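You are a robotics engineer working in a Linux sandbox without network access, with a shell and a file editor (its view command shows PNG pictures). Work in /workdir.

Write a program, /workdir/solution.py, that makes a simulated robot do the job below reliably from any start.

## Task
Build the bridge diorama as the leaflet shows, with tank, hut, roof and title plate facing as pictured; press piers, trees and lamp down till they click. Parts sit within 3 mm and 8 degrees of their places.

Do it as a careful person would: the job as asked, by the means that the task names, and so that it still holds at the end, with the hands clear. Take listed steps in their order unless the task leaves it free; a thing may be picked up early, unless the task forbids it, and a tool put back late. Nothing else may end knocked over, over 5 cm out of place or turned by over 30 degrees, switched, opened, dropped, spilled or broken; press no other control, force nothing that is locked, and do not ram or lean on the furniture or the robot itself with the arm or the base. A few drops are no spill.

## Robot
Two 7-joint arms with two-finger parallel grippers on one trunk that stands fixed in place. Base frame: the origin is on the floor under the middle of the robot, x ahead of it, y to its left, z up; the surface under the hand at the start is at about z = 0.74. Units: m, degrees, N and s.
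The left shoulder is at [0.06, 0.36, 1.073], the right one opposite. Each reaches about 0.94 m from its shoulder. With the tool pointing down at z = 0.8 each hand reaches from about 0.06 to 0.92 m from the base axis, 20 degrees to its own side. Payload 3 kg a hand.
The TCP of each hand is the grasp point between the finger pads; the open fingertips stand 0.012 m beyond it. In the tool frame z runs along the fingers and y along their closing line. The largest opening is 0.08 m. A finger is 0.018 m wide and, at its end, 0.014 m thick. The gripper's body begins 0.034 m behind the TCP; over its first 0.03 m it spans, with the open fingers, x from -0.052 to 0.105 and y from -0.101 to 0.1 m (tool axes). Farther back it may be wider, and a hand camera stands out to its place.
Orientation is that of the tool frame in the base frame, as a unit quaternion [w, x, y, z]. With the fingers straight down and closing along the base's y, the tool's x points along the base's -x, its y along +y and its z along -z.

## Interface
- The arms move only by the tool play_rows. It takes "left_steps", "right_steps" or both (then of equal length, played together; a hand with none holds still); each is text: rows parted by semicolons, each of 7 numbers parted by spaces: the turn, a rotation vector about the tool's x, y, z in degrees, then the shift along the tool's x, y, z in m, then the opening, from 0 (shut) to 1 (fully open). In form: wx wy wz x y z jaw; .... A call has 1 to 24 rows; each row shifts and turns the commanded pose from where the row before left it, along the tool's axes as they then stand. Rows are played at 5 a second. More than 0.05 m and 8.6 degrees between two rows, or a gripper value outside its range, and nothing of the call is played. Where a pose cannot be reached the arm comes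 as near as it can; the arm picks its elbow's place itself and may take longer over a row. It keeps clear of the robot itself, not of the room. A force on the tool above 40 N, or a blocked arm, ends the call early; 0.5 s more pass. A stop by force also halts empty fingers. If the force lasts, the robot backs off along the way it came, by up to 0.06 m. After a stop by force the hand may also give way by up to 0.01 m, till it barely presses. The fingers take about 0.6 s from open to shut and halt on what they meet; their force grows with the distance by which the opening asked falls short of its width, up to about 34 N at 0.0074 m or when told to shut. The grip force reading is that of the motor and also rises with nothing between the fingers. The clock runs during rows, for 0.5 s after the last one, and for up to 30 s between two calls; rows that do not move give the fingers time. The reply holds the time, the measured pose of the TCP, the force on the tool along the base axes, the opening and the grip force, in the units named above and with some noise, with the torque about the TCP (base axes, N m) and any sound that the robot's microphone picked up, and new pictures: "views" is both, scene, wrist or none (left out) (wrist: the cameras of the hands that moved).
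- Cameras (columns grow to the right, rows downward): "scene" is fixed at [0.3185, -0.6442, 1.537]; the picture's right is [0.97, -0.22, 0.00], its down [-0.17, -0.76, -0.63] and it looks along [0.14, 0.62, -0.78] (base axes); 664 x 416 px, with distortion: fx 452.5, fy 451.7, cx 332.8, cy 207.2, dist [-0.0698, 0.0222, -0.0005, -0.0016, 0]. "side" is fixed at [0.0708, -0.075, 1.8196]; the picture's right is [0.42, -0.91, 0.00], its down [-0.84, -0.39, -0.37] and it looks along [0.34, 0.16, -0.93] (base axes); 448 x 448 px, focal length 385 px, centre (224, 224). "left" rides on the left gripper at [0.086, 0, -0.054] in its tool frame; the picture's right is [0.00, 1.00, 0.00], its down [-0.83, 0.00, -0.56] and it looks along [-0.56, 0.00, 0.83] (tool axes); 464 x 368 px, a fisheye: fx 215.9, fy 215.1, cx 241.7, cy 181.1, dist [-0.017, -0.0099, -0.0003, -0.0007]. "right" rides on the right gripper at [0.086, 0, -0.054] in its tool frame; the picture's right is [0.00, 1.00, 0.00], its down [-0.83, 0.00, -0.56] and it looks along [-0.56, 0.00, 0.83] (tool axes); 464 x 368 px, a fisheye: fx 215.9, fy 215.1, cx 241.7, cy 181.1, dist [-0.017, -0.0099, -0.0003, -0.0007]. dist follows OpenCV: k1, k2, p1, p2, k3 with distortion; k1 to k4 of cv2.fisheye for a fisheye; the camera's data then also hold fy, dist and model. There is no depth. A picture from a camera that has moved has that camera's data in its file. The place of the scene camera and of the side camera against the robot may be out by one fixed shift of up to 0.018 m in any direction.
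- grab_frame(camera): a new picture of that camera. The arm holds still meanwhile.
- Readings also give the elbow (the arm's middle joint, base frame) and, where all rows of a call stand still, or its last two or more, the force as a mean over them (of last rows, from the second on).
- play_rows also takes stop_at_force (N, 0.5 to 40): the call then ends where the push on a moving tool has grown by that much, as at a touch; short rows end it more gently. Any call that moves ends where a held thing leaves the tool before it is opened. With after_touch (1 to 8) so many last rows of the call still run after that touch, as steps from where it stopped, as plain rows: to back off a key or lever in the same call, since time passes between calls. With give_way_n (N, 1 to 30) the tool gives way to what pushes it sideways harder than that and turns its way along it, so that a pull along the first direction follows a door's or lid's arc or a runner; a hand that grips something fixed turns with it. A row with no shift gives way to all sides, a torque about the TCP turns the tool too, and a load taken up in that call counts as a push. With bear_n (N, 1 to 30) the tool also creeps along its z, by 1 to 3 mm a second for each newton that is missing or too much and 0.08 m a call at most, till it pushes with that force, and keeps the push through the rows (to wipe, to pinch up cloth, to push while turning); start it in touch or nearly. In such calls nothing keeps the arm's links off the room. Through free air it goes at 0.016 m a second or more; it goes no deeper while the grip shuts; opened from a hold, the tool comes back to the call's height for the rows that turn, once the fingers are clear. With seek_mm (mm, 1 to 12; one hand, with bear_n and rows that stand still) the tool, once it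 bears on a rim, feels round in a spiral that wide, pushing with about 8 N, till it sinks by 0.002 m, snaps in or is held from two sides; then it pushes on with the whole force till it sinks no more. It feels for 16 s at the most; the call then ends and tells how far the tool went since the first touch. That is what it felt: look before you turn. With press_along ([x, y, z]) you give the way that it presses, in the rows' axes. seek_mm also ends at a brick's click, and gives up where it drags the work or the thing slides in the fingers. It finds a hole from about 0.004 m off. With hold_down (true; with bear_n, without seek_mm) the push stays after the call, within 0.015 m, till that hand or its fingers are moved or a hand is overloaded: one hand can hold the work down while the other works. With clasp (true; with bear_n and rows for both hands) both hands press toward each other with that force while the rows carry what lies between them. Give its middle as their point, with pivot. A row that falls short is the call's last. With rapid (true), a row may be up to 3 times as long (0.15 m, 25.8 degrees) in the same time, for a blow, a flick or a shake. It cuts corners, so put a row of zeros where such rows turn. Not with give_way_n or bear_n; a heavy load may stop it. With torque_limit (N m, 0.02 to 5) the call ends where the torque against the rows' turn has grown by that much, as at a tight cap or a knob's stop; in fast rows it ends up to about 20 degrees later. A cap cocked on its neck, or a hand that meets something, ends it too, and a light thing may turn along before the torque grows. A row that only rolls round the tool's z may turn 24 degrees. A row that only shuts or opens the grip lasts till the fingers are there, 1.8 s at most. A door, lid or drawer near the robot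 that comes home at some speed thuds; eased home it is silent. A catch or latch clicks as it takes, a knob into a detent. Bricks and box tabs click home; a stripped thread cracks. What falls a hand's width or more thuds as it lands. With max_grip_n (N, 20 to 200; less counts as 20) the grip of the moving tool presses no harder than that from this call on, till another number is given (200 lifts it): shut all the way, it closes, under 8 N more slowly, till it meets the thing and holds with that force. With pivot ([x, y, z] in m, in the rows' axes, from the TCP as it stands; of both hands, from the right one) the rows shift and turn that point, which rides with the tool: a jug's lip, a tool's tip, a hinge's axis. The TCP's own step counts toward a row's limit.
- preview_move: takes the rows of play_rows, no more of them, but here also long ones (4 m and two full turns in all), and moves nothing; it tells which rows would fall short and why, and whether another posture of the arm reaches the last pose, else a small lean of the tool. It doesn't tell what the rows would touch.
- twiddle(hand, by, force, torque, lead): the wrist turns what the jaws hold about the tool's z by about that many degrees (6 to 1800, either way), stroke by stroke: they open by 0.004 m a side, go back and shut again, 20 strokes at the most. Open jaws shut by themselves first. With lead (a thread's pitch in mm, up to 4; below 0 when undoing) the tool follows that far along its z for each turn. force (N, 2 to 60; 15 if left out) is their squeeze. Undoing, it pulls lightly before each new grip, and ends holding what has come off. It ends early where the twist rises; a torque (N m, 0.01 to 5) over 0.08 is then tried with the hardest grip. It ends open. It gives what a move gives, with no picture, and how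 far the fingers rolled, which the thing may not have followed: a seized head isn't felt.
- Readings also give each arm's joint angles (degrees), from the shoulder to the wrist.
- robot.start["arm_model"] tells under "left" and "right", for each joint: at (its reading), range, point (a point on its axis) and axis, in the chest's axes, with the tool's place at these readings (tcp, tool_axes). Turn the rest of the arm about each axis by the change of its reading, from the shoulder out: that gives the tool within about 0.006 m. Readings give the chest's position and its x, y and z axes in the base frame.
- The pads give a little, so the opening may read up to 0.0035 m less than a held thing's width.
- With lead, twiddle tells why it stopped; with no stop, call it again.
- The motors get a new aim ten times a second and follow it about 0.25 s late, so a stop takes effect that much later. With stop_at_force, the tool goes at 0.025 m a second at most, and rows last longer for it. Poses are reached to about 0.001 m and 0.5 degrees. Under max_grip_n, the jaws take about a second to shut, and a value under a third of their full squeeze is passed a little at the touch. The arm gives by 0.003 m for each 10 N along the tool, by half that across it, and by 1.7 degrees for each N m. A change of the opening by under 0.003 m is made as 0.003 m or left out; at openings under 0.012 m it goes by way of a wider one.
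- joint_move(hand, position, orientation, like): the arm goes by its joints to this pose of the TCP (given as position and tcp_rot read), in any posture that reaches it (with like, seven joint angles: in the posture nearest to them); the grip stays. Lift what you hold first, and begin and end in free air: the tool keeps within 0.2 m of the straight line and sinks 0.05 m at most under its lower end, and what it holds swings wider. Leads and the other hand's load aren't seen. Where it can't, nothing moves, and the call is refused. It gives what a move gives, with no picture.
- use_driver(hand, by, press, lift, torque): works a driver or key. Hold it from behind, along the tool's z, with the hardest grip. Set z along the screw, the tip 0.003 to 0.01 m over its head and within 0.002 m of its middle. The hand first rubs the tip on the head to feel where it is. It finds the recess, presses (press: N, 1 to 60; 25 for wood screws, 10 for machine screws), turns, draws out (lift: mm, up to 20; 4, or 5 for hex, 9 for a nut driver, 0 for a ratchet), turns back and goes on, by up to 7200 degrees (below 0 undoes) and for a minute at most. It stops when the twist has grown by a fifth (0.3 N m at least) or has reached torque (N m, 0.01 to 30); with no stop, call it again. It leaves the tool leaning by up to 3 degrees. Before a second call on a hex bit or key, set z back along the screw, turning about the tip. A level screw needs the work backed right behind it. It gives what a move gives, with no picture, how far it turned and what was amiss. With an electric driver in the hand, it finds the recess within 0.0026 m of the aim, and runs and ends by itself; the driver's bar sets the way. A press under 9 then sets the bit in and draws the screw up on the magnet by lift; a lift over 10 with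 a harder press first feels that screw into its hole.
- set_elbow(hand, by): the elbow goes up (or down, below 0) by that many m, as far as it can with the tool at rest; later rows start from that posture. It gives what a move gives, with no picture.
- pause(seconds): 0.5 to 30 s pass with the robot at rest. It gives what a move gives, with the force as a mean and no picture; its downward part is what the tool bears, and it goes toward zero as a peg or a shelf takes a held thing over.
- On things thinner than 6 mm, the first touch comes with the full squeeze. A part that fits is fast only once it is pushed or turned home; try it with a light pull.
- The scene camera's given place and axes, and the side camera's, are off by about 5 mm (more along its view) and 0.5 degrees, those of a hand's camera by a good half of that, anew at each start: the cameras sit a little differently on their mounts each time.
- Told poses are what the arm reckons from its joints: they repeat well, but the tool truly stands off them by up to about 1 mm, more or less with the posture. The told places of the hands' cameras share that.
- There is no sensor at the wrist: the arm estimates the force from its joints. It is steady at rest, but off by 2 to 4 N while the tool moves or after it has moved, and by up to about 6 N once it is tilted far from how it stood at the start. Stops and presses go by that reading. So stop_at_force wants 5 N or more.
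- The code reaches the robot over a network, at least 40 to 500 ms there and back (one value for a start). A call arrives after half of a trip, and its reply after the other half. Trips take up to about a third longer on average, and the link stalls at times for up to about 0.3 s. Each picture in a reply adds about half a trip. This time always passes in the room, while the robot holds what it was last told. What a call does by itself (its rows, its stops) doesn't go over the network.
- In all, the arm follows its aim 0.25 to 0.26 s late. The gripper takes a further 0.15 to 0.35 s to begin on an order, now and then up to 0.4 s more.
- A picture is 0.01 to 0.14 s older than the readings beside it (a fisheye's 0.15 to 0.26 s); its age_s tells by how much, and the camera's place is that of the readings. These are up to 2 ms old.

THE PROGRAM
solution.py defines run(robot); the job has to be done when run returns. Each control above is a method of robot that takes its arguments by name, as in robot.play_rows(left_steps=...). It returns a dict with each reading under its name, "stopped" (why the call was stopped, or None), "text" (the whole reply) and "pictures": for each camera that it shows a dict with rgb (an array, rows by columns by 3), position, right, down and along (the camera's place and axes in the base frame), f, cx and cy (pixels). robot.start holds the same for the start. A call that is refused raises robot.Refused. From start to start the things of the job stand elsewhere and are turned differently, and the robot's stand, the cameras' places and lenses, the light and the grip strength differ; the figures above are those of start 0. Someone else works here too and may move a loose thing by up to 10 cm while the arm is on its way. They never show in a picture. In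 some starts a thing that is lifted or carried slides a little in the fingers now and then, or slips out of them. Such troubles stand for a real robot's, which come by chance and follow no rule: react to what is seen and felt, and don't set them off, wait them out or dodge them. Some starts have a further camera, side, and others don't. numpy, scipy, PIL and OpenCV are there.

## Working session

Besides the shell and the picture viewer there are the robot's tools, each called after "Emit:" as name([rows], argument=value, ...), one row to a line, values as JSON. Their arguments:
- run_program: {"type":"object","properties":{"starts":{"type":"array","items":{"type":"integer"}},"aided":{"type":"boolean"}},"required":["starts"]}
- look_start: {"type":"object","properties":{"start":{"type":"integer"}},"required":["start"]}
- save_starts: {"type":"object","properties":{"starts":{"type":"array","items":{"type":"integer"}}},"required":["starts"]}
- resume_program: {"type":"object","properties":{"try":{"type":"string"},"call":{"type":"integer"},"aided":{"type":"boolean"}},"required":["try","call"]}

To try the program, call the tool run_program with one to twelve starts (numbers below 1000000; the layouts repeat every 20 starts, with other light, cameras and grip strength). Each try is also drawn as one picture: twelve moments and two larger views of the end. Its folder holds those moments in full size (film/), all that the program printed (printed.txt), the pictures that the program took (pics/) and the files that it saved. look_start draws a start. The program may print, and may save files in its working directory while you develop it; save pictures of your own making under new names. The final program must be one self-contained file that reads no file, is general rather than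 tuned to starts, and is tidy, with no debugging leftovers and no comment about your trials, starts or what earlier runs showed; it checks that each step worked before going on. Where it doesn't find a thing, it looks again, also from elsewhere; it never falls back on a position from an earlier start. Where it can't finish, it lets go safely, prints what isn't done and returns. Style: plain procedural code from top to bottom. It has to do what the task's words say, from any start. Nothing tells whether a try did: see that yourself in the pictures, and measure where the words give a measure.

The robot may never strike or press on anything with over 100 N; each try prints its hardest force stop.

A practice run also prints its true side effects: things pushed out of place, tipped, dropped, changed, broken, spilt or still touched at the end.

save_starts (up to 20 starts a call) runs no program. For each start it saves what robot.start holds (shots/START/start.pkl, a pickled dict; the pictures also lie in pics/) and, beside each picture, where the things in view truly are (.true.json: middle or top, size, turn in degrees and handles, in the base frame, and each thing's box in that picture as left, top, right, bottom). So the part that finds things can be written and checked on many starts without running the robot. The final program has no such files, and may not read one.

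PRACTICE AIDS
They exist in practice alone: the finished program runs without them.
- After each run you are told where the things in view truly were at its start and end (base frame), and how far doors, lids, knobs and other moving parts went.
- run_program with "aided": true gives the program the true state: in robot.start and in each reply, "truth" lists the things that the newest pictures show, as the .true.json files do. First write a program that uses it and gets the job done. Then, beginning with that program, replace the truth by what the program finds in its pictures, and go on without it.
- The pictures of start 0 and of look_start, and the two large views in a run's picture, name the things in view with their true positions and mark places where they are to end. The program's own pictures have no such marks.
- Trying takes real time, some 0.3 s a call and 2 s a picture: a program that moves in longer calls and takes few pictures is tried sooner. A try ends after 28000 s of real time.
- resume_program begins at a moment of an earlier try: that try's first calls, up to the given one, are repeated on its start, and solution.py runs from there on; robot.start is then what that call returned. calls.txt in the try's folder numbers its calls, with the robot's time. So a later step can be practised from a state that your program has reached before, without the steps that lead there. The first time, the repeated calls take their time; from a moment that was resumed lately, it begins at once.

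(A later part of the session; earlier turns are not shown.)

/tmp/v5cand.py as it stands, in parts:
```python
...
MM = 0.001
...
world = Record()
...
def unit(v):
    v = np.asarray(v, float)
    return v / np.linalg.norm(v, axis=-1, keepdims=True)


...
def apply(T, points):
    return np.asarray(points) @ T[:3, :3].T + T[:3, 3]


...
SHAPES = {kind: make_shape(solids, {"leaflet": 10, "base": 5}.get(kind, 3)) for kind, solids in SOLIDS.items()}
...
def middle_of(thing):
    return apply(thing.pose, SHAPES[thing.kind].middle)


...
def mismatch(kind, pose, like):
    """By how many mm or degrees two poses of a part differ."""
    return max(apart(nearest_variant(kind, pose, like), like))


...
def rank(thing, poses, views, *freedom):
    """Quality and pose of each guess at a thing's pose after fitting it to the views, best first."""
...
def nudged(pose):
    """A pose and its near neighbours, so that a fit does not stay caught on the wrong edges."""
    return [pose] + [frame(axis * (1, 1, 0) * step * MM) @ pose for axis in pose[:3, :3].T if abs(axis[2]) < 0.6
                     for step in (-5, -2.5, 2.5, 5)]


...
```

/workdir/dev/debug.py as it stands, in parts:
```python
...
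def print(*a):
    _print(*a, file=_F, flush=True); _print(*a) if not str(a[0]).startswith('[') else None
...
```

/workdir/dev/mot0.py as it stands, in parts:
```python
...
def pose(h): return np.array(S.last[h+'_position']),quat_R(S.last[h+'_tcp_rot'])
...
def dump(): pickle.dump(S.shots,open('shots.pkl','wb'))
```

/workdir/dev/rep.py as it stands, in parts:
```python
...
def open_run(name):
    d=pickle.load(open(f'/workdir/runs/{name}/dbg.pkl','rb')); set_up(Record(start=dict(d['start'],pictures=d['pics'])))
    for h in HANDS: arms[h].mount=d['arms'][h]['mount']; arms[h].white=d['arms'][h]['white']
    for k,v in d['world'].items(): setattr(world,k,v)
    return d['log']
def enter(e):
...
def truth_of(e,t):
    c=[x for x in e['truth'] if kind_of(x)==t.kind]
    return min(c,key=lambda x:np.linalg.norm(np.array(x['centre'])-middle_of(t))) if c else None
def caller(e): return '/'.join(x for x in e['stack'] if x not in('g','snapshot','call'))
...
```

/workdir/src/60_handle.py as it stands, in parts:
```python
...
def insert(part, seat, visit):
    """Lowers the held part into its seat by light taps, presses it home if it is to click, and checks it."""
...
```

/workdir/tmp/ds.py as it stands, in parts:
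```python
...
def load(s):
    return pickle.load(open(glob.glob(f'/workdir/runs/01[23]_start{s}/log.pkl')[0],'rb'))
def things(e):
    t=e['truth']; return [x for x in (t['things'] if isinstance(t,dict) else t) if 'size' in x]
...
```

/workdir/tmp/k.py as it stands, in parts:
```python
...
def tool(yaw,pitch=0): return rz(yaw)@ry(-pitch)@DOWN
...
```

```bash
cd /workdir && cut -c1-175 runs/060_start157/log.txt | grep -v "shut \|facing" | grep -A22 "PICK OFF" | head -40; echo ...;  cut -c1-175 runs/060_start157/log.txt | grep -B5 -A8 "lamp does not click"; sed -n 200,330p src/34_find.py
```

```text
[240 372s p47]   PICK OFF
[244 379s p47]   pick True gap 19.2
[248 383s p48]   load gap 19.2 slid [-0.9  0.3 -3.3] est-true [ 4.   0.5 -3.7] yaw -1.0 tilt 0.7/0
[248 383s p48]     base est-true [-0.1  0.1  0.5] yaw 0.3 tilt 0.0/0
[251 388s p49]   load gap 19.2 slid [-0.  -0.1  0.3] est-true [5.5 0.3 0.7] yaw 0.4 tilt 1.1/1
[251 388s p49]     base est-true [-0.1  0.4  0.5] yaw 0.3 tilt 0.0/0
[253 391s p49]     TAP pier height 5.4 F [-1.6  1.8  0.1] TRUE off base-axes [ 0.8 -4.6  5. ] tap-axes [-4.6 -0.8] yaw 0.0 tilt 1
[256 393s p50]   load gap 19.2 slid [-0.3  0.2 -0.5] est-true [ 5.   1.1 -0.4] yaw -1.1 tilt 1.0/0
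[256 393s p50]     base est-true [0.1 0.5 0.5] yaw 0.3 tilt 0.0/0
[258 397s p50]     TAP pier height 2.7 F [-0.5  3.2 -0.1] TRUE off base-axes [ 0.7 -5.6  4. ] tap-axes [-5.6 -0.6] yaw 1.0 tilt 3
[264 404s p50]     press False F 35.0 (unloaded -0.4)
[276 420s p50]     press False F 37.1 (unloaded 0.8)
Setback: the pier does not click home.
[290 434s p54]   examined pier True cpu 6 at [450.8 150.6] est-true [-0.2 -0.3 -0.8] yaw -0.2 tilt 3.3/3
[290 434s p54] PLAN pier cpu 0.7: insert l 0.7 w20 tilt3 at [446.1 149.7] gcost 0.0 sag 0 > l 0.8 w20 tilt0 at [450.8 150.6]
[296 449s p55]   spot pier True cpu 0.3 est-true [-0.   0.  -0.8] yaw -0.2 tilt 3.3/3
[300 455s p55]   pick True gap 19.2
[303 456s p56]   load gap 19.2 slid [0.4 0.2 0.2] est-true [ 0.9  0.9 -0.6] yaw -0.2 tilt 0.2/0
[303 456s p56]     base est-true [0.  0.3 0.5] yaw 0.3 tilt 0.0/0
[306 461s p57]   load gap 19.2 slid [0.5 0.3 0.2] est-true [ 0.9  0.8 -0.2] yaw 0.3 tilt 0.3/0
[306 461s p57]     base est-true [-0.1  0.6  0.5] yaw 0.4 tilt 0.0/0
[308 465s p57]     TAP pier height 1.2 F [-1.9  1.7  0.2] TRUE off base-axes [0.2 0.5 2. ] tap-axes [0.5 -0.2] yaw 0.0 tilt 0
[311 468s p57]     press True F 16.7 (unloaded -0.1)
...
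[543 829s p96]   load gap 3.7 slid [-0.1  0.1  0.3] est-true [ 0.4 -0.   0.8]  tilt 0.2/0
[543 829s p96]     base est-true [-0.   0.1  0.5] yaw 0.3 tilt 0.0/0
[546 833s p97]   load gap 3.7 slid [-0.   0.1  0.4] est-true [0.5 0.1 0.8]  tilt 0.3/0
[546 833s p97]     base est-true [0.2 0.2 0.5] yaw 0.3 tilt 0.0/0
[548 837s p97]     TAP lamp height 1.7 F [-1.2  1.3  0.8] TRUE off base-axes [0.5 0.9 1.5] tap-axes [0.5 -0.9] yaw -1.0 tilt 0
Setback: the lamp does not click home.
[563 853s p101]   examined lamp False cpu 5 at [410.8  84.4] est-true [ 0.8  0.4 -1.5]  tilt 0.0/0
[577 874s p105]   examined lamp False cpu 5 at [447.2 190.2] est-true [ 0.8  0.4 -1.5]  tilt 0.0/0
[602 904s p113]   examined lamp False cpu 0 at [934.  51.] est-true [ 0.8  0.4 -1.5]  tilt 0.0/0
[616 922s p117]   examined lamp False cpu 5 at [235.  12.] est-true [ 0.8  0.4 -1.5]  tilt 0.0/0
[626 938s p120]   examined lamp False cpu 5 at [235. 327.] est-true [ 0.8  0.4 -1.5]  tilt 0.0/0
[630 948s p121]   examined lamp False cpu 1 at [934.  12.] est-true [ 0.8  0.4 -1.5]  tilt 0.0/0
Setback: a lamp is not to be seen.
[644 964s p125]   examined lamp False cpu 5 at [410.8  84.4] est-true [ 0.8  0.4 -1.5]  tilt 0.0/0

def loose_parts():
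    return [thing for thing in world.things if thing.kind not in FIXTURES and thing.seat is None]


def likely_places(thing, views, around=None, reach=0.15):
    """The middles of patches in a thing's colours that no other known thing accounts for, best first."""
    kind, known = thing.kind, others(thing)
    size, cell = min(SHAPES[kind].radius, 0.1), 3 * MM
    grid = level_grid(world.front, world.back, world.right, world.left - 0.015, cell, TABLE + min(size / 3, 0.03))
    like = overview(views, ["paper"] if kind == "leaflet" else LOOKS[kind].split(), grid, known)[0]
    bare, seen = overview(views, ["table"], grid, known)
    crowd = cv2.GaussianBlur(seen * (1 - bare), (0, 0), size / cell) * (kind not in FIXTURES)
    blobs, places = cv2.GaussianBlur(like, (0, 0), size / cell / 3) / (crowd + 0.05), []
    centre, reach = ((0, 0, 0), WORK_REACH) if around is None else (around, reach)
    blobs[np.linalg.norm((grid - centre)[..., :2], axis=2) > reach] = 0
    while len(places) < 10 and blobs.max() > 0.4:
        places.append(grid[np.unravel_index(blobs.argmax(), blobs.shape)])
        blobs[np.linalg.norm(grid - places[-1], axis=2) < size] = 0
    return places


def search(thing, views, *where):
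    """The ranked guesses at the pose of a thing that rests on the table in one of its usual ways."""
    kind, known, matches = thing.kind, others(thing), []
    for centre in likely_places(thing, views, *where):
        near = clearest(views, centre, known)
        if near:
            leeway = 0.15 if kind == "leaflet" else 0.7 * min(SHAPES[kind].radius, 0.1)
            for _ in range(1 + (kind in FIXTURES)):
                found = match_outline(kind, USUAL_RESTS.get(kind, [UPRIGHT]), near, centre, leeway, known)
                centre = np.r_[middle_of(Record(kind=kind, pose=found[0][1]))[:2], centre[2]]
                leeway = 0.03
            matches.append((found, near))
    best = max([found[0][0] for found, _ in matches], default=0)
    ranked = [entry for found, near in matches for entry in
              rank(thing, [pose for score, pose in found if score > max(0.7 * best, 0.2)], near)]
    return sorted(ranked, key=lambda entry: -entry[0])


def occupancy(thing, views, voxels):
    """How much the views speak for (1) or against (-1) a thing filling each voxel."""
    total, count = 0, 0
    for view in views:
        pixels = np.mgrid[:view.rgb.shape[1]:1.5, :view.rgb.shape[0]:1.5].T
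        reach, material = (found.reshape(pixels.shape[:2]) for found in
                           trace(view, pixels.reshape(-1, 2), others(thing) + fingers(view))[:2])
        tone = tones(view, sample(view.rgb, pixels))
        like = np.max([likeness(tone, MATERIALS.index(name)) for name in LOOKS[thing.kind].split()], axis=0)
        expected = np.max([likeness(tone, np.roll(material, step, (0, 1)))
                           for step in product((-1, 0, 1), repeat=2)], axis=0)
        at = project(view, voxels.reshape(len(voxels), -1, 3))
        seen = usable(view, at) & (np.linalg.norm(voxels - camera(view)[:3, 3], axis=3).reshape(at.shape[:2])
                                   < sample(reach.astype(np.float32), at / 1.5) + 2 * MM)
        total, count = total + seen * sample((like - expected).astype(np.float32), at / 1.5), count + seen
    return np.where(count > 0, total / (count + 1), -0.3).reshape(voxels.shape[:3])


def search_fallen(thing, views, around):
    """The ranked guesses at the pose of a thing that may lie in any way, on the table or on other things."""
    shape, cell, rng = SHAPES[thing.kind], 3 * MM, np.random.default_rng(0)
    voxels = square_grid(np.r_[around[:2], TABLE], 0.17, cell)[:, :, None] + np.outer(np.arange(-2, 36), (0, 0, cell))
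    field = occupancy(thing, views, voxels)
    chance = ndimage.gaussian_filter(np.maximum(field - 0.2, 0), shape.radius / cell / 4).ravel() ** 3 + 1e-30
    places = voxels.reshape(-1, 3)[rng.choice(len(chance), 1200, p=chance / chance.sum())]
    turns, skin = Rotation.random(1200, rng).as_matrix(), shape.skin[::len(shape.skin) // 120 + 1] - shape.middle

    def fill(places, turns):
        points = (skin @ turns.swapaxes(1, 2) + places[:, None] - voxels[0, 0, 0]) / cell
        return ndimage.map_coordinates(field, np.moveaxis(points, 2, 0), order=1, cval=-0.5).mean(1)

    scores = fill(places, turns)
    for spread in np.geomspace(0.4, 0.03, 120):
        moved = places + rng.normal(0, spread * 0.015, places.shape)
        spins = rng.normal(0, spread * rng.random((len(places), 1)), places.shape)
        turned = Rotation.from_rotvec(spins).as_matrix() @ turns
        tried = fill(moved, turned)
        better = tried > scores
        places[better], turns[better], scores[better] = moved[better], turned[better], tried[better]
    poses = []
    for i in np.argsort(-scores)[:400]:
        pose = frame(places[i], turns[i]) @ frame(-shape.middle)
        if (len(poses) < 24 and scores[i] > 0.6 * scores.max()
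                and all(mismatch(thing.kind, pose, kept) > 25 for kept in poses)):
            poses.append(pose)
    return rank_fallen(thing, poses, views)


def in_sight(thing, view):
    """The share of a thing that a view would show."""
    skin = SHAPES[thing.kind].skin
    pixels = project(view, apply(thing.pose, skin[::len(skin) // 80 + 1]))
    return np.mean(usable(view, pixels) & (trace(view, pixels, scene_for(view, thing))[3] <= 0))


def marks_shown(thing, view):
    """How much a view speaks for or against a thing's strokes being where its pose puts them."""
    *edges, strokes = MARKS[thing.kind]
    along = np.arange(min(strokes) - 1, max(strokes) + 1, 0.5)
    points = apply(thing.pose, np.array([[(x, *across) for x in along] for across in np.linspace(*edges, 7)]) * MM)
    pixels = project(view, points)
    reach, _, normal, _ = trace(view, pixels[3], scene_for(view, thing))
    toward_eye = camera(view)[:3, 3] - points[3]
    seen = (usable(view, pixels[3]) & (reach > np.linalg.norm(toward_eye, axis=1) - 0.5 * MM)
            & ((normal * unit(toward_eye)).sum(1) > 0.35))
    if seen.mean() < 0.5:
        return 0
    darkness = -np.log(sample(view.rgb, pixels).sum(2) + 5).mean(0)
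    pattern = np.exp(-(along[:, None] - strokes) ** 2).sum(1)
    darkness, pattern = (unit(seen * (ndimage.gaussian_filter1d(line, 1.5) - ndimage.gaussian_filter1d(line, 5)) + 1e-9)
                         for line in (darkness, pattern))
    return (max(np.roll(pattern, step) @ darkness for step in range(-4, 5)) - 0.45) * seen.mean()


def lookalikes(thing, views):
    """A thing in each of the poses that could be taken for its present one, fitted to the views."""
    shape, guesses = SHAPES[thing.kind], []
    changes = [UPRIGHT] + LOOKALIKES.get(thing.kind, [])
    for tumble, change in product([UPRIGHT] + TUMBLES.get(thing.kind, []) * thing.tumbled, changes):
        pose = thing.pose @ frame(shape.middle) @ tumble @ frame(-shape.middle) @ change
        guess = Record(name=thing.name, kind=thing.kind, pose=pose, quality=0)
        if thing.tumbled:
            guess.quality, guess.pose = rank_fallen(thing, [pose], views)[0]
        elif len(changes) == 2:
            lowest, low = (apply(T, shape.vertices)[:, 2].min() for T in (thing.pose, pose))
            guess.pose = frame((0, 0, lowest - low)) @ pose
            refine(guess, views)
        guesses.append(guess)
    return guesses
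```

```bash
cd /workdir && cut -c1-175 runs/060_start159/log.txt | head -12; cut -c1-175 runs/060_start157/log.txt | grep -B3 "PICK OFF"; python3 - <<'EOF'
import pickle,sys
sys.path.insert(0,'/workdir')
exec(open('/workdir/dev/rep.py').read())
L=open_run('060_start159'); last=None
for e in L:
    b=[x for x in e['truth'] if x['name']=='diorama base']
    if b and (last is None or np.linalg.norm(np.array(b[0]['centre'])-last)>0.0015):
        last=np.array(b[0]['centre']); print(e['call'],e['reading']['time'],b[0]['centre'],caller(e),e['reading']['left_position'],e['reading']['right_position'])
EOF
```

```text
[71 88s p20]   calibrated False est-true [-0.2 24.4  0.5] yaw -0.4 tilt 0.0/0
[136 170s p40]   calibrated True est-true [-1.  -0.8  0.5] yaw -0.2 tilt 0.0/0
[136 170s p40] survey cpu 63 ['base', 'leaflet', 'deck', 'tank', 'roof', 'truss', 'truss', 'plate', 'tree', 'tree', 'pier', 'pier', 'hut', 'lamp'] {'left': array([-2. , -0.1, 
[136 170s p40] PLAN pier cpu 3.2: lay l 0.1 w20.000000000889266 tilt0 at [451.7 214.4] gcost 0.6 sag 12 > l 0.0 w20.000000000889266 tilt0 at [474. 460.]
[141 206s p41]   spot pier True cpu 1.3 est-true [-0.1 -1.1  0. ]  tilt 90.0/90
[141 206s p41]   facing True est-true [-0.1 -1.1  0. ]  tilt 90.0/90
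[144 212s p41]     shut left gap 19.9
[145 213s p41]   pick True gap 19.9
[148 217s p42]   load gap 19.9 slid [0.2 0.  0. ] est-true [-0.  -1.  -0.3]  tilt 89.6/90
[153 223s p42] PLAN pier cpu 1.4: lay l 0.2 w15 tilt30 at [474. 460.] gcost 0.0 sag 0 > l 1.0 w15 tilt60 at [457. 580.]
[158 230s p43]   spot pier True cpu 1.6 est-true [-0.7 -1.4  0. ]  tilt 90.0/90
[161 236s p43]     shut left gap 14.9
[230 358s p46]   load gap 14.8 slid [ 0.3  0.4 -0.6] est-true [ 0.3 -0.  -0.4] yaw -0.2 tilt 0.3/0
[235 365s p46] PLAN pier cpu 0.5: insert l 0.2 w20 tilt0 at [397. 670.] gcost 0.0 sag 0 > l 0.8 w20 tilt0 at [449.8 150.3]
[240 372s p47]   spot pier True cpu 1.1 est-true [-0.8  1.9 -0. ] yaw -0.3 tilt 0.0/0
[240 372s p47]   PICK OFF
6 6.4 [0.645, 0.088, 0.765] run/survey/sweep/look_from [0.4198, 0.42, 1.0598] [0.4979, -0.4956, 1.2406]
39 56.2 [0.635, 0.059, 0.765] survey/calibrate_on_base/look_at/look_from [0.4978, 0.4953, 1.2404] [0.6287, 0.0996, 0.8427]
```

```bash
cd /workdir && export OMP_NUM_THREADS=1 OPENBLAS_NUM_THREADS=1; cat > tmp/spotp.py <<'EOF'
exec(open('/workdir/dev/rep.py').read())
from multiprocessing import Pool
def job(run):
    out=[]
    try: L=open_run(run)
    except Exception as ex: return out
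    for i,e in enumerate(L):
        if not caller(e).endswith('advance/pick') or i==0 or not caller(L[i-1]).endswith('lay/look_at_load'): continue
        name=[t['name'] for t in L[i-1]['things'] if t['hand']][0]
        try: v=enter(e)
        except Exception: continue
        p=world.things[name]
        if np.linalg.norm(middle_of(p)-v.tool[:3,3])>0.13: continue
        x=truth_of(e,p)
        if not x: continue
        level=unit(np.cross(v.tool[:3,1],(0,0,1))); axes=np.array([level,np.cross((0,0,1),level),(0,0,1)]).T
        b=[y for y in L[i]['truth'] if y['name']=='diorama base']
        bias=(middle_of(world.base)-b[0]['centre'])*(1,1,0) if b else np.zeros(3)
        rows=[(q,mismatch(p.kind,pose,p.pose),*((apply(pose,SHAPES[p.kind].middle)-x['centre']-bias)@axes/MM)[:2]) for q,pose in rank(p,nudged(p.pose),[v])]
        out.append((run,i,p.kind+('_up' if p.pose[2,2]>.99 else '_lying'),np.array(rows),(middle_of(p)-x['centre']-bias)@axes/MM))
    return out
runs=[r.split('/')[1] for r in sorted(glob.glob('runs/0[2-6]*/dbg.pkl'))]
with Pool(3) as P: R=sum(P.map(job,runs),[])
pickle.dump(R,open('tmp/spotp.pkl','wb')); print(len(R))
EOF
time python3 tmp/spotp.py; cat > tmp/spotp_eval.py <<'EOF'
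import pickle,numpy as np
np.set_printoptions(precision=2,suppress=True,linewidth=200)
R0=[r for r in pickle.load(open('/workdir/tmp/spotp.pkl','rb')) if abs(r[4][:2]).max()<8]
for kind in sorted({r[2] for r in R0}):
    R=[r for r in R0 if r[2]==kind]; P=np.array([r[4][:2] for r in R]); print(kind,len(R),'prior mean',P.mean(0),'sd',P.std(0),'n|x|>1.6',(abs(P[:,0])>1.6).sum())
    if len(R)<10: continue
    for w in (0,0.01,0.02,0.04,0.08):
        E=np.array([r[3][(r[3][:,0]-0.004*np.minimum(10,r[3][:,1])-w*np.minimum(3,r[3][:,1])).argmax(),2:] for r in R])
        print('   w',w,'mean',E.mean(0),'sd',E.std(0),'n|x|>1.6',(abs(E[:,0])>1.6).sum(),'max',abs(E).max(0))
EOF
python3 tmp/spotp_eval.py
```

```text
535
deck_up 3 prior mean [-0.39  0.15] sd [0.99 0.72] n|x|>1.6 1
hut_up 6 prior mean [-0.03 -1.2 ] sd [0.65 2.75] n|x|>1.6 0
lamp_lying 22 prior mean [ 0.18 -0.64] sd [0.73 2.8 ] n|x|>1.6 1
   w 0 mean [-0.02  0.19] sd [0.88 0.64] n|x|>1.6 2 max [1.96 1.31]
   w 0.01 mean [-0.02  0.19] sd [0.88 0.64] n|x|>1.6 2 max [1.96 1.31]
   w 0.02 mean [-0.02  0.19] sd [0.88 0.64] n|x|>1.6 2 max [1.96 1.31]
   w 0.04 mean [-0.02  0.19] sd [0.88 0.64] n|x|>1.6 2 max [1.96 1.31]
   w 0.08 mean [-0.02  0.19] sd [0.88 0.64] n|x|>1.6 2 max [1.96 1.31]
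lamp_up 70 prior mean [-0.01  0.03] sd [0.79 0.59] n|x|>1.6 2
   w 0 mean [-0.2   0.03] sd [0.68 0.53] n|x|>1.6 2 max [2.59 1.47]
   w 0.01 mean [-0.2   0.03] sd [0.68 0.53] n|x|>1.6 2 max [2.59 1.47]
   w 0.02 mean [-0.2   0.03] sd [0.68 0.53] n|x|>1.6 2 max [2.59 1.47]
   w 0.04 mean [-0.2   0.03] sd [0.68 0.53] n|x|>1.6 2 max [2.59 1.47]
   w 0.08 mean [-0.2   0.03] sd [0.68 0.53] n|x|>1.6 2 max [2.59 1.47]
pier_lying 69 prior mean [0.15 0.2 ] sd [0.73 0.74] n|x|>1.6 2
   w 0 mean [-0.03  0.13] sd [0.8  0.58] n|x|>1.6 4 max [2.17 1.7 ]
   w 0.01 mean [-0.03  0.13] sd [0.8  0.58] n|x|>1.6 4 max [2.17 1.7 ]
   w 0.02 mean [-0.03  0.13] sd [0.8  0.58] n|x|>1.6 4 max [2.17 1.64]
   w 0.04 mean [-0.03  0.13] sd [0.8  0.58] n|x|>1.6 4 max [2.17 1.64]
   w 0.08 mean [-0.03  0.13] sd [0.8  0.58] n|x|>1.6 4 max [2.17 1.64]
pier_up 161 prior mean [-0.1  -0.09] sd [1.   0.71] n|x|>1.6 11
   w 0 mean [ 0.02 -0.02] sd [0.97 0.54] n|x|>1.6 18 max [3.55 1.28]
   w 0.01 mean [-0.07 -0.02] sd [0.82 0.54] n|x|>1.6 11 max [3.55 1.28]
   w 0.02 mean [-0.08 -0.02] sd [0.82 0.54] n|x|>1.6 11 max [3.55 1.28]
   w 0.04 mean [-0.11 -0.02] sd [0.91 0.54] n|x|>1.6 12 max [3.84 1.28]
   w 0.08 mean [-0.09 -0.02] sd [0.89 0.54] n|x|>1.6 10 max [3.84 1.28]
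plate_up 13 prior mean [-0.36 -0.  ] sd [0.99 0.6 ] n|x|>1.6 2
   w 0 mean [-0.14 -0.04] sd [0.88 0.58] n|x|>1.6 1 max [1.91 1.01]
   w 0.01 mean [-0.14 -0.04] sd [0.88 0.58] n|x|>1.6 1 max [1.91 1.01]
   w 0.02 mean [-0.14 -0.04] sd [0.88 0.58] n|x|>1.6 1 max [1.91 1.01]
   w 0.04 mean [-0.14 -0.04] sd [0.88 0.58] n|x|>1.6 1 max [1.91 1.01]
   w 0.08 mean [-0.19 -0.05] sd [0.8  0.58] n|x|>1.6 1 max [1.91 1.01]
roof_up 12 prior mean [-0.11  0.25] sd [0.9  1.27] n|x|>1.6 2
   w 0 mean [ 0.01 -0.05] sd [0.59 0.69] n|x|>1.6 0 max [1.36 1.53]
   w 0.01 mean [ 0.01 -0.05] sd [0.59 0.69] n|x|>1.6 0 max [1.36 1.53]
   w 0.02 mean [ 0.01 -0.05] sd [0.59 0.69] n|x|>1.6 0 max [1.36 1.53]
   w 0.04 mean [ 0.01 -0.05] sd [0.59 0.69] n|x|>1.6 0 max [1.36 1.53]
   w 0.08 mean [ 0.01 -0.05] sd [0.59 0.69] n|x|>1.6 0 max [1.36 1.53]
tank_up 5 prior mean [-0.07  0.47] sd [0.8  0.41] n|x|>1.6 0
tree_lying 31 prior mean [-0.26 -0.62] sd [0.96 2.84] n|x|>1.6 4
   w 0 mean [-0.25 -0.01] sd [0.85 0.59] n|x|>1.6 1 max [3.   1.15]
   w 0.01 mean [-0.17 -0.01] sd [0.69 0.59] n|x|>1.6 0 max [1.58 1.15]
   w 0.02 mean [-0.16 -0.01] sd [0.69 0.58] n|x|>1.6 0 max [1.58 1.15]
   w 0.04 mean [-0.16 -0.01] sd [0.69 0.58] n|x|>1.6 0 max [1.58 1.15]
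   w 0.08 mean [-0.19 -0.01] sd [0.65 0.59] n|x|>1.6 0 max [1.58 1.15]
tree_up 128 prior mean [-0.1  -0.07] sd [1.   0.96] n|x|>1.6 13
   w 0 mean [-0.07  0.03] sd [0.68 0.63] n|x|>1.6 5 max [2.06 2.34]
   w 0.01 mean [-0.07  0.03] sd [0.68 0.63] n|x|>1.6 5 max [2.06 2.34]
   w 0.02 mean [-0.07  0.03] sd [0.68 0.63] n|x|>1.6 5 max [2.06 2.34]
   w 0.04 mean [-0.07  0.03] sd [0.68 0.63] n|x|>1.6 5 max [2.06 2.34]
   w 0.08 mean [-0.07  0.03] sd [0.68 0.63] n|x|>1.6 5 max [2.06 2.34]
truss_up 10 prior mean [-0.31  0.13] sd [1.04 0.88] n|x|>1.6 1
   w 0 mean [-0.25 -0.08] sd [0.58 0.74] n|x|>1.6 0 max [1.4 1.5]
   w 0.01 mean [-0.25 -0.08] sd [0.58 0.74] n|x|>1.6 0 max [1.4 1.5]
   w 0.02 mean [-0.25 -0.07] sd [0.59 0.73] n|x|>1.6 0 max [1.4 1.5]
   w 0.04 mean [-0.25 -0.07] sd [0.59 0.73] n|x|>1.6 0 max [1.4 1.5]
   w 0.08 mean [-0.26 -0.07] sd [0.59 0.73] n|x|>1.6 0 max [1.4 1.5]
real	0m58.603s
user	1m48.116s
sys	0m1.865s
```

```bash
cd /workdir; ls src; wc -l src/*; cat src/60*
```

```text
00_head.py
10_geometry.py
20_models.py
30_camera.py
32_fit.py
34_find.py
40_arm.py
45_look.py
50_plan.py
60_handle.py
70_job.py
    28 src/00_head.py
   124 src/10_geometry.py
   124 src/20_models.py
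    99 src/30_camera.py
   100 src/32_fit.py
   375 src/34_find.py
   287 src/40_arm.py
   274 src/45_look.py
   392 src/50_plan.py
   245 src/60_handle.py
   148 src/70_job.py
  2196 total

# ---------------------------------------------------------------- handling

NEAR = 14
MOST_PUSH = 35
# A pier that lets the hand sink farther than this is sliding in the fingers, which would then strike its socket.
CLICK_TRAVEL = {"pier": 2.2 * MM}
# A part that stops higher than this (mm) over its seat stands on a rim.
ENTERED = {"pier": 3.2, "tree": 4, "lamp": 4, "tank": 1.9}
# Where to try a part next (mm), along the camera's line of sight and across it.
TAPS = sorted(product(np.arange(-2, 3) * 0.9, repeat=2), key=lambda tap: math.hypot(tap[0], 1.2 * tap[1]))[:15]


def gap(hand):
    return world.reading[hand + "_finger_gap"] / MM


def push(hand):
    return world.reading[hand + "_contact_force"][2]


def check_grip(part):
    if gap(part.hand) < 1:
        raise Trouble(f"the {part.kind} is not in the fingers")


def distrust_grasp(part):
    """Makes a held part go by way of the table, where it is looked at and taken afresh."""
    part.grasp, part.askew = Record(**vars(part.grasp)), True


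def has_turned(part):
    return abs(gap(part.hand) - part.span) > 2.5


def let_go(part):
    hand = part.hand
    part.pose = tool_pose(hand) @ inv(part.held)
    part.hand = arms[hand].load = None
    set_jaws(hand, part.grasp.opening)


def close_on(part, hand, grasp, tool):
    """Takes the open fingers the last way to a part and shuts them on it."""
    glide(hand, tool @ shift(z=-STRAIGHT), rest=0)
    if glide(hand, tool, stop_at_force=12) and apart(tool_pose(hand), tool)[0] > 2:
        part.lost = not part.hand
        raise Trouble(f"the fingers met something beside the {part.kind}")
    set_jaws(hand, 0)
    if not max(1, (grasp.width - 5) * grasp.final) < gap(hand) < grasp.width + 4:
        set_jaws(hand, grasp.opening)
        part.lost = not part.hand
        raise Trouble(f"the fingers did not close on the {part.kind}")


def take_up(part, hand, grasp):
    part.hand, part.grasp, part.held, part.span = hand, grasp, grasp.pose, gap(hand)
    part.examined = part.askew = False
    arms[hand].load = part


def pick(part, visit):
    """Finds a part afresh from above it and lifts it; False if it lies too differently for this visit."""
    hand, grasp = visit.hand, visit.grasp
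    travel(hand, *visit.behind)
    set_jaws(hand, grasp.opening)
    views = [snapshot(hand)]
    check_neighbours(part, views[0])
    if not spot_again(part, views):
        part.lost = True
        raise Trouble(f"the {part.kind} is not where it was")
    make_sure(part, views)
    pose = nearest_variant(part.kind, part.pose, visit.pose)
    tool = pose @ grasp.pose
    way_in = -np.outer(WAY[WAY <= STRAIGHT], tool[:3, 2]) * MM
    if len(views) > 1 or max(apart(pose, visit.pose)) > 8 or hand_room(tool, grasp, obstacles(part), way_in) < 0:
        return False
    close_on(part, hand, grasp, tool)
    take_up(part, hand, grasp)
    if glide(hand, shift(z=STRAIGHT) @ tool, pose @ inv(visit.pose) @ visit.above[1]):
        raise Trouble(f"the {part.kind} is caught")
    check_grip(part)
    return True


def look_at_load(part):
    """A picture by which the held part's place in the fingers is measured; it may be off its middle or far down."""
    part.held = part.grasp.pose
    view = snapshot(part.hand)
    check_grip(part)
    level = unit(np.cross(view.tool[:3, 1], (0, 0, 1)))
    axes = np.array([level, np.cross((0, 0, 1), level), (0, 0, 1)]).T
    quality, pose = rank(part, [part.pose], [view], IN_FINGERS, axes)[0]
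    slides = [frame(1.5 * MM * side * level) for side in BOTH] + [shift(z=-depth) for depth in (5, 9, 13)]
    slid_quality, slid = rank(part, [slide @ part.pose for slide in slides], [view], IN_FINGERS, axes)[0]
    part.pose = slid if slid_quality > quality + 0.07 else pose
    part.held = inv(part.pose) @ view.tool
    return view


def withdraw(part):
    """Lets a part go and takes the hand away along its fingers."""
    hand = part.hand
    let_go(part)
    glide(hand, arms[hand].aim @ shift(z=-STRAIGHT), arms[hand].aim @ shift(z=-HOVER))


def lay(part, visit, any_way=False):
    """Puts the held part down on the table; if any way will do, it has to be looked at afterwards."""
    hand = visit.hand
    travel(hand, *visit.above)
    check_neighbours(part, look_at_load(part))
    any_way = any_way or part.askew or has_turned(part)
    if not visits(part, [visit.pose], [(hand, visit.grasp)]) or room_round(part, visit.pose) < 3 * MM:
        raise Trouble(f"the place for the {part.kind} is no longer free")
    tool = visit.pose @ part.held
    glide(hand, shift(z=STRAIGHT) @ tool, rest=0)
    touched = glide(hand, shift(z=4) @ tool, rest=0, stop_at_force=10)
    if touched and not any_way and apart(tool_pose(hand), tool)[0] > 12:
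        world.clutter = np.r_[world.clutter, apply(visit.pose, SHAPES[part.kind].skin)]
        raise Trouble(f"something is in the {part.kind}'s way")
    if not (touched and any_way):
        glide(hand, shift(z=-1.5 if visit.pose[2, 2] > 0.99 else -0.7) @ tool, step=0.002, stop_at_force=8)
    withdraw(part)
    part.pose, part.lost, part.sure = visit.pose, any_way, not part.tumbled


def drag(part, start, end):
    """Sets the shut fingertips lightly on a part and draws it along; it has to be looked at afterwards."""
    hand, tool = start.hand, start.pose @ start.grasp.pose
    travel(hand, *start.above)
    set_jaws(hand, 0)
    part.lost = True
    if not glide(hand, shift(z=10) @ tool, rest=0, stop_at_force=10):
        glide(hand, shift(z=-4) @ tool, step=0.002, stop_at_force=6)
        pressed = shift(z=-1.5) @ tool_pose(hand)
        glide(hand, pressed)
        glide(hand, end.pose @ inv(start.pose) @ pressed, step=0.003, rest=3, stop_at_force=15)
        part.pose = end.pose
    glide(hand, shift(z=HOVER) @ arms[hand].aim)


def hand_over(part, visit):
    """Passes the held part to the other hand."""
    giver, taker, opening = visit.hand, visit.taker, part.grasp.opening
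    travel(giver, *visit.above)
    look_at_load(part)
    arms[taker.hand].parked = False
    set_jaws(taker.hand, taker.grasp.opening)
    follow_route(taker.hand, *taker.behind)
    check_grip(part)
    close_on(part, taker.hand, taker.grasp, part.pose @ taker.grasp.pose)
    arms[giver].load = None
    take_up(part, taker.hand, taker.grasp)
    set_jaws(giver, opening)
    glide(giver, arms[giver].aim @ shift(z=-STRAIGHT), arms[giver].aim @ shift(z=-PARTED))
    check_grip(part)


def line_up(part, seat, tap=(0, 0)):
    """Holds a part just over its seat, as one picture shows the two."""
    view = look_at_load(part)
    follow_base([view])
    across = unit(view.tool[:3, 1] * (1, 1, 0))
    aside = frame((tap[0] * np.cross(across, (0, 0, 1)) + tap[1] * across + (0, 0, NEAR)) * MM)
    tool = aside @ world.base.pose @ seat @ part.held
    if has_turned(part) or glide(part.hand, tool @ inv(view.tool) @ arms[part.hand].aim, stop_at_force=10):
        distrust_grasp(part)
        raise Trouble(f"the {part.kind} is askew in the fingers, or something is in its way")


def height_over(part, seat):
    return (inv(world.base.pose @ seat) @ tool_pose(part.hand) @ inv(part.held))[2, 3] / MM


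def press(hand, unloaded, most_travel=FAR):
    """Presses down harder and harder until there is a click; tells whether there was."""
    lowest = tool_pose(hand)[2, 3] - most_travel
    for _ in range(9):
        if "snap" in world.heard or push(hand) - unloaded > MOST_PUSH - 2 or tool_pose(hand)[2, 3] < lowest:
            break
        glide(hand, shift(z=-min(2.5, (MOST_PUSH - push(hand) + unloaded) / 2.6)) @ arms[hand].aim, rest=2)
    return "snap" in world.heard


def press_on_top(part, hand):
    """Presses a seated part down with the shut fingertips; tells whether it clicks."""
    top = apply(part.pose, (0, 0, 20 * MM if part.kind == "pier" else SHAPES[part.kind].vertices[:, 2].max()))
    tool = frame(top, arms[hand].aim[:3, :3]) @ shift(z=-12)
    set_jaws(hand, 0)
    glide(hand, shift(z=NEAR) @ tool)
    unloaded = push(hand)
    glide(hand, shift(z=-3) @ tool, step=0.002, stop_at_force=8)
    clicked = press(hand, unloaded)
    glide(hand, shift(z=HOVER - 20) @ tool)
    return clicked


def insert(part, seat, visit):
    """Lowers the held part into its seat by light taps, presses it home if it is to click, and checks it."""
    hand = visit.hand
    travel(hand, *visit.above)
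    seat = nearest_variant(part.kind, seat, inv(world.base.pose) @ visit.pose)
    line_up(part, seat)
    for tap in TAPS:
        line_up(part, seat, tap)
        world.heard, unloaded, over = "", push(hand), arms[hand].aim
        glide(hand, shift(z=-NEAR - 5) @ over, step=0.002, stop_at_force=8)
        if height_over(part, seat) < ENTERED.get(part.kind, 2.2) or "snap" in world.heard:
            break
        glide(hand, over)
    else:
        distrust_grasp(part)
        raise Trouble(f"the {part.kind} does not go into its place")
    part.clicked = part.kind in CLICKING and press(hand, unloaded, CLICK_TRAVEL.get(part.kind, FAR))
    if push(hand) - unloaded > 6:
        glide(hand, shift(z=(push(hand) - unloaded - 4) / 2.6) @ arms[hand].aim)
    withdraw(part)
    part.seat, part.pose = seat, world.base.pose @ seat
    if part.kind in CLICKING and not part.clicked:
        part.clicked = press_on_top(part, hand)
        if not part.clicked:
            part.seat, part.lost = None, True
            raise Trouble(f"the {part.kind} does not click home")
    if not part.clicked and not is_seated(part, hand, doubtful=part.tumbled or tap not in TAPS[:3]):
        raise Trouble(f"the {part.kind} does not sit right")


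def recover(trouble):
    """Brings the working hand up into free air, and notes a part that it has lost."""
    print(f"Setback: {trouble}.")
    for hand in sorted(HANDS, key=lambda hand: bool(arms[hand].load)):
        arm, part = arms[hand], arms[hand].load
        if part:
            arm.load = None
            play(hand, [np.zeros(6)] * 3)
            arm.load = part
            if gap(hand) < 1:
                let_go(part)
                part.pose, part.lost = resting(part.kind, frame(axes=part.pose[:3, :3]), *middle_of(part)[:2]), True
        if not arm.parked and not arm.load and not arms[other(hand)].parked:
            glide(hand, arm.aim @ shift(z=-HOVER))
        if not arm.parked and arm.aim[2, 3] < TABLE + 0.11:
            back = shift(z=STRAIGHT) @ arm.aim if arm.load else arm.aim @ shift(z=-STRAIGHT)
            glide(hand, back, shift(z=HOVER - STRAIGHT) @ back)
```

```bash
cd /workdir; cat src/70*; cat mk.sh; cat tmp/ed.py
```

```text
# ---------------------------------------------------------------- the job

MOST_MOVES, MOST_SETBACKS = 30, 10
# A fit to pictures that show next to nothing of a thing fails with a numerical error.
SETBACKS = (Trouble, ValueError, IndexError)


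def next_part(kind, seat):
    """The part to work on for a seat: one that is under way, else the nearest; looks for it if need be."""
    loose = [part for part in loose_parts() if part.kind == kind]
    loose = loose or [part for part in [look_for(kind, sweep())] if part]
    if not loose:
        raise Trouble(f"a {kind} is not to be seen")
    goal = (world.base.pose @ seat)[:3, 3]
    return min(loose, key=lambda part: (not part.hand, not part.handled, math.dist(middle_of(part), goal)))


def make_room(part, seat):
    """Helps a part that cannot go on: puts it down, looks at it anew or clears a loose part out of its way."""
    skin = SHAPES[part.kind].skin
    needed = cKDTree(np.r_[apply(part.pose, skin), apply(world.base.pose @ seat, skin)])
    room, name = min([(needed.query(apply(thing.pose, SHAPES[thing.kind].skin))[0].min(), thing.name)
                      for thing in loose_parts() if thing is not part], default=(FAR, None))
    if part.hand:
        advance(part, None)
    elif not part.examined or room > 0.04:
        part.lost = True
        raise Trouble(f"no hand can bring the {part.kind} to its place")
    elif world.things[name].lost:
        hunt(world.things[name])
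    else:
        advance(world.things[name], None)


def advance(part, seat):
    """Makes a part's next move toward its seat or, without a seat, out of the way."""
    part.handled = True
    if world.base.lost:
        look_over()
    if part.lost:
        hunt(part)
    if not part.hand:
        unclutter(part)
    ending, pick_up, put = plan_move(part, None if seat is None else world.base.pose @ seat)
    if not ending and seat is None:
        part.lost = not (part.hand or part.examined)
        raise Trouble(f"no hand can move the {part.kind} aside")
    if not ending:
        make_room(part, seat)
    elif ending == "drag":
        drag(part, pick_up, put)
    elif not part.hand and not pick(part, pick_up):
        part.misses += 1
        part.lost = part.misses % 3 == 0
    elif ending == "insert":
        insert(part, seat, put)
    elif ending == "pass":
        hand_over(part, put)
    else:
        lay(part, put, any_way=ending == "aside")


def fill_seat(kind, seat):
    """Moves a part, in as many moves as it takes, until it sits at a seat; returns it if it does."""
    setbacks, part = 0, None
    for _ in range(MOST_MOVES):
        world.doubt = max(0, setbacks - 1)
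        try:
            part = next_part(kind, seat)
            held = next((thing for thing in loose_parts() if thing.hand), part)
            advance(held, seat if held is part else None)
        except SETBACKS as trouble:
            recover(trouble)
            setbacks += 1
        if part and part.seat is not None:
            return part
        if setbacks == MOST_SETBACKS:
            break
    return None


def clear_surroundings():
    """Moves those parts to free places that the growing diorama would box in."""
    world.doubt = 0
    for part in loose_parts():
        for _ in range(6):
            try:
                if not (part.hand or gets_boxed_in(part)):
                    break
                advance(part, None)
            except SETBACKS as trouble:
                recover(trouble)


def check_work(fitted):
    """Looks the diorama over and strikes off the parts that do not sit right."""
    views = look_over()
    for number, part in reversed(list(enumerate(fitted))):
        proven = part.clicked or (part.kind in BEARING and fitted[number + 1])
        if not (proven or sits_right(part, views) or inspect(part, [])):
            fitted[number] = None


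def build(fitted):
    """Goes through the leaflet's steps, looks the work over and does again what is amiss."""
    for _ in range(3):
        for number, (kind, *place) in enumerate(STEPS):
            if kind in TALL and not fitted[number]:
                clear_surroundings()
            fitted[number] = fitted[number] or fill_seat(kind, shift(*place))
            if not fitted[number]:
                return
        try:
            check_work(fitted)
            if all(fitted):
                return
        except SETBACKS as trouble:
            recover(trouble)


def clear_hands():
    """Puts down what a hand still holds and folds both arms away."""
    for hand in HANDS:
        part = arms[hand].load
        put = part and set_aside(part, ways_to_pick(part, [], []))[2]
        if put:
            lay(part, put, any_way=True)
    for hand in HANDS:
        park(hand)


def run(robot):
    set_up(robot)
    fitted = [None] * len(STEPS)
    try:
        survey()
        build(fitted)
    except SETBACKS as trouble:
        print(f"Stopped: {trouble}.")
    for _ in range(3):
        try:
            clear_hands()
            break
        except SETBACKS as trouble:
            recover(trouble)
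    undone = [kind for part, (kind, *_) in zip(fitted, STEPS) if not part]
    print("Not done: " + ", ".join(undone) if undone else "The diorama is built.")
#!/bin/bash
cd /workdir
case "$1" in final) cat src/*.py;; drops) cat src/*.py dev/debug.py dev/drops.py;; *) cat src/*.py dev/debug.py;; esac > solution.py
python3 -m py_compile solution.py && python3 -m pyflakes solution.py 2>/dev/null | head
def sub(f,a,b,n=1):
    import glob
    f=glob.glob(f'/workdir/src/{f}*')[0] if '/' not in f else f
    s=open(f).read(); assert s.count(a)>=1,(f,a); open(f,'w').write(s.replace(a,b) if n==0 else s.replace(a,b,n))
def redef(f,name,text):
    import glob,re
    f=glob.glob(f'/workdir/src/{f}*')[0]; s=open(f).read(); a=s.index(f'def {name}(')
    m=re.search(r'\n\n\n(?=\S)',s[a:]); b=a+m.start()+1 if m else len(s)
    open(f,'w').write(s[:a]+text.lstrip('\n')+s[b:] if text else s[:a]+s[b+2:])
```

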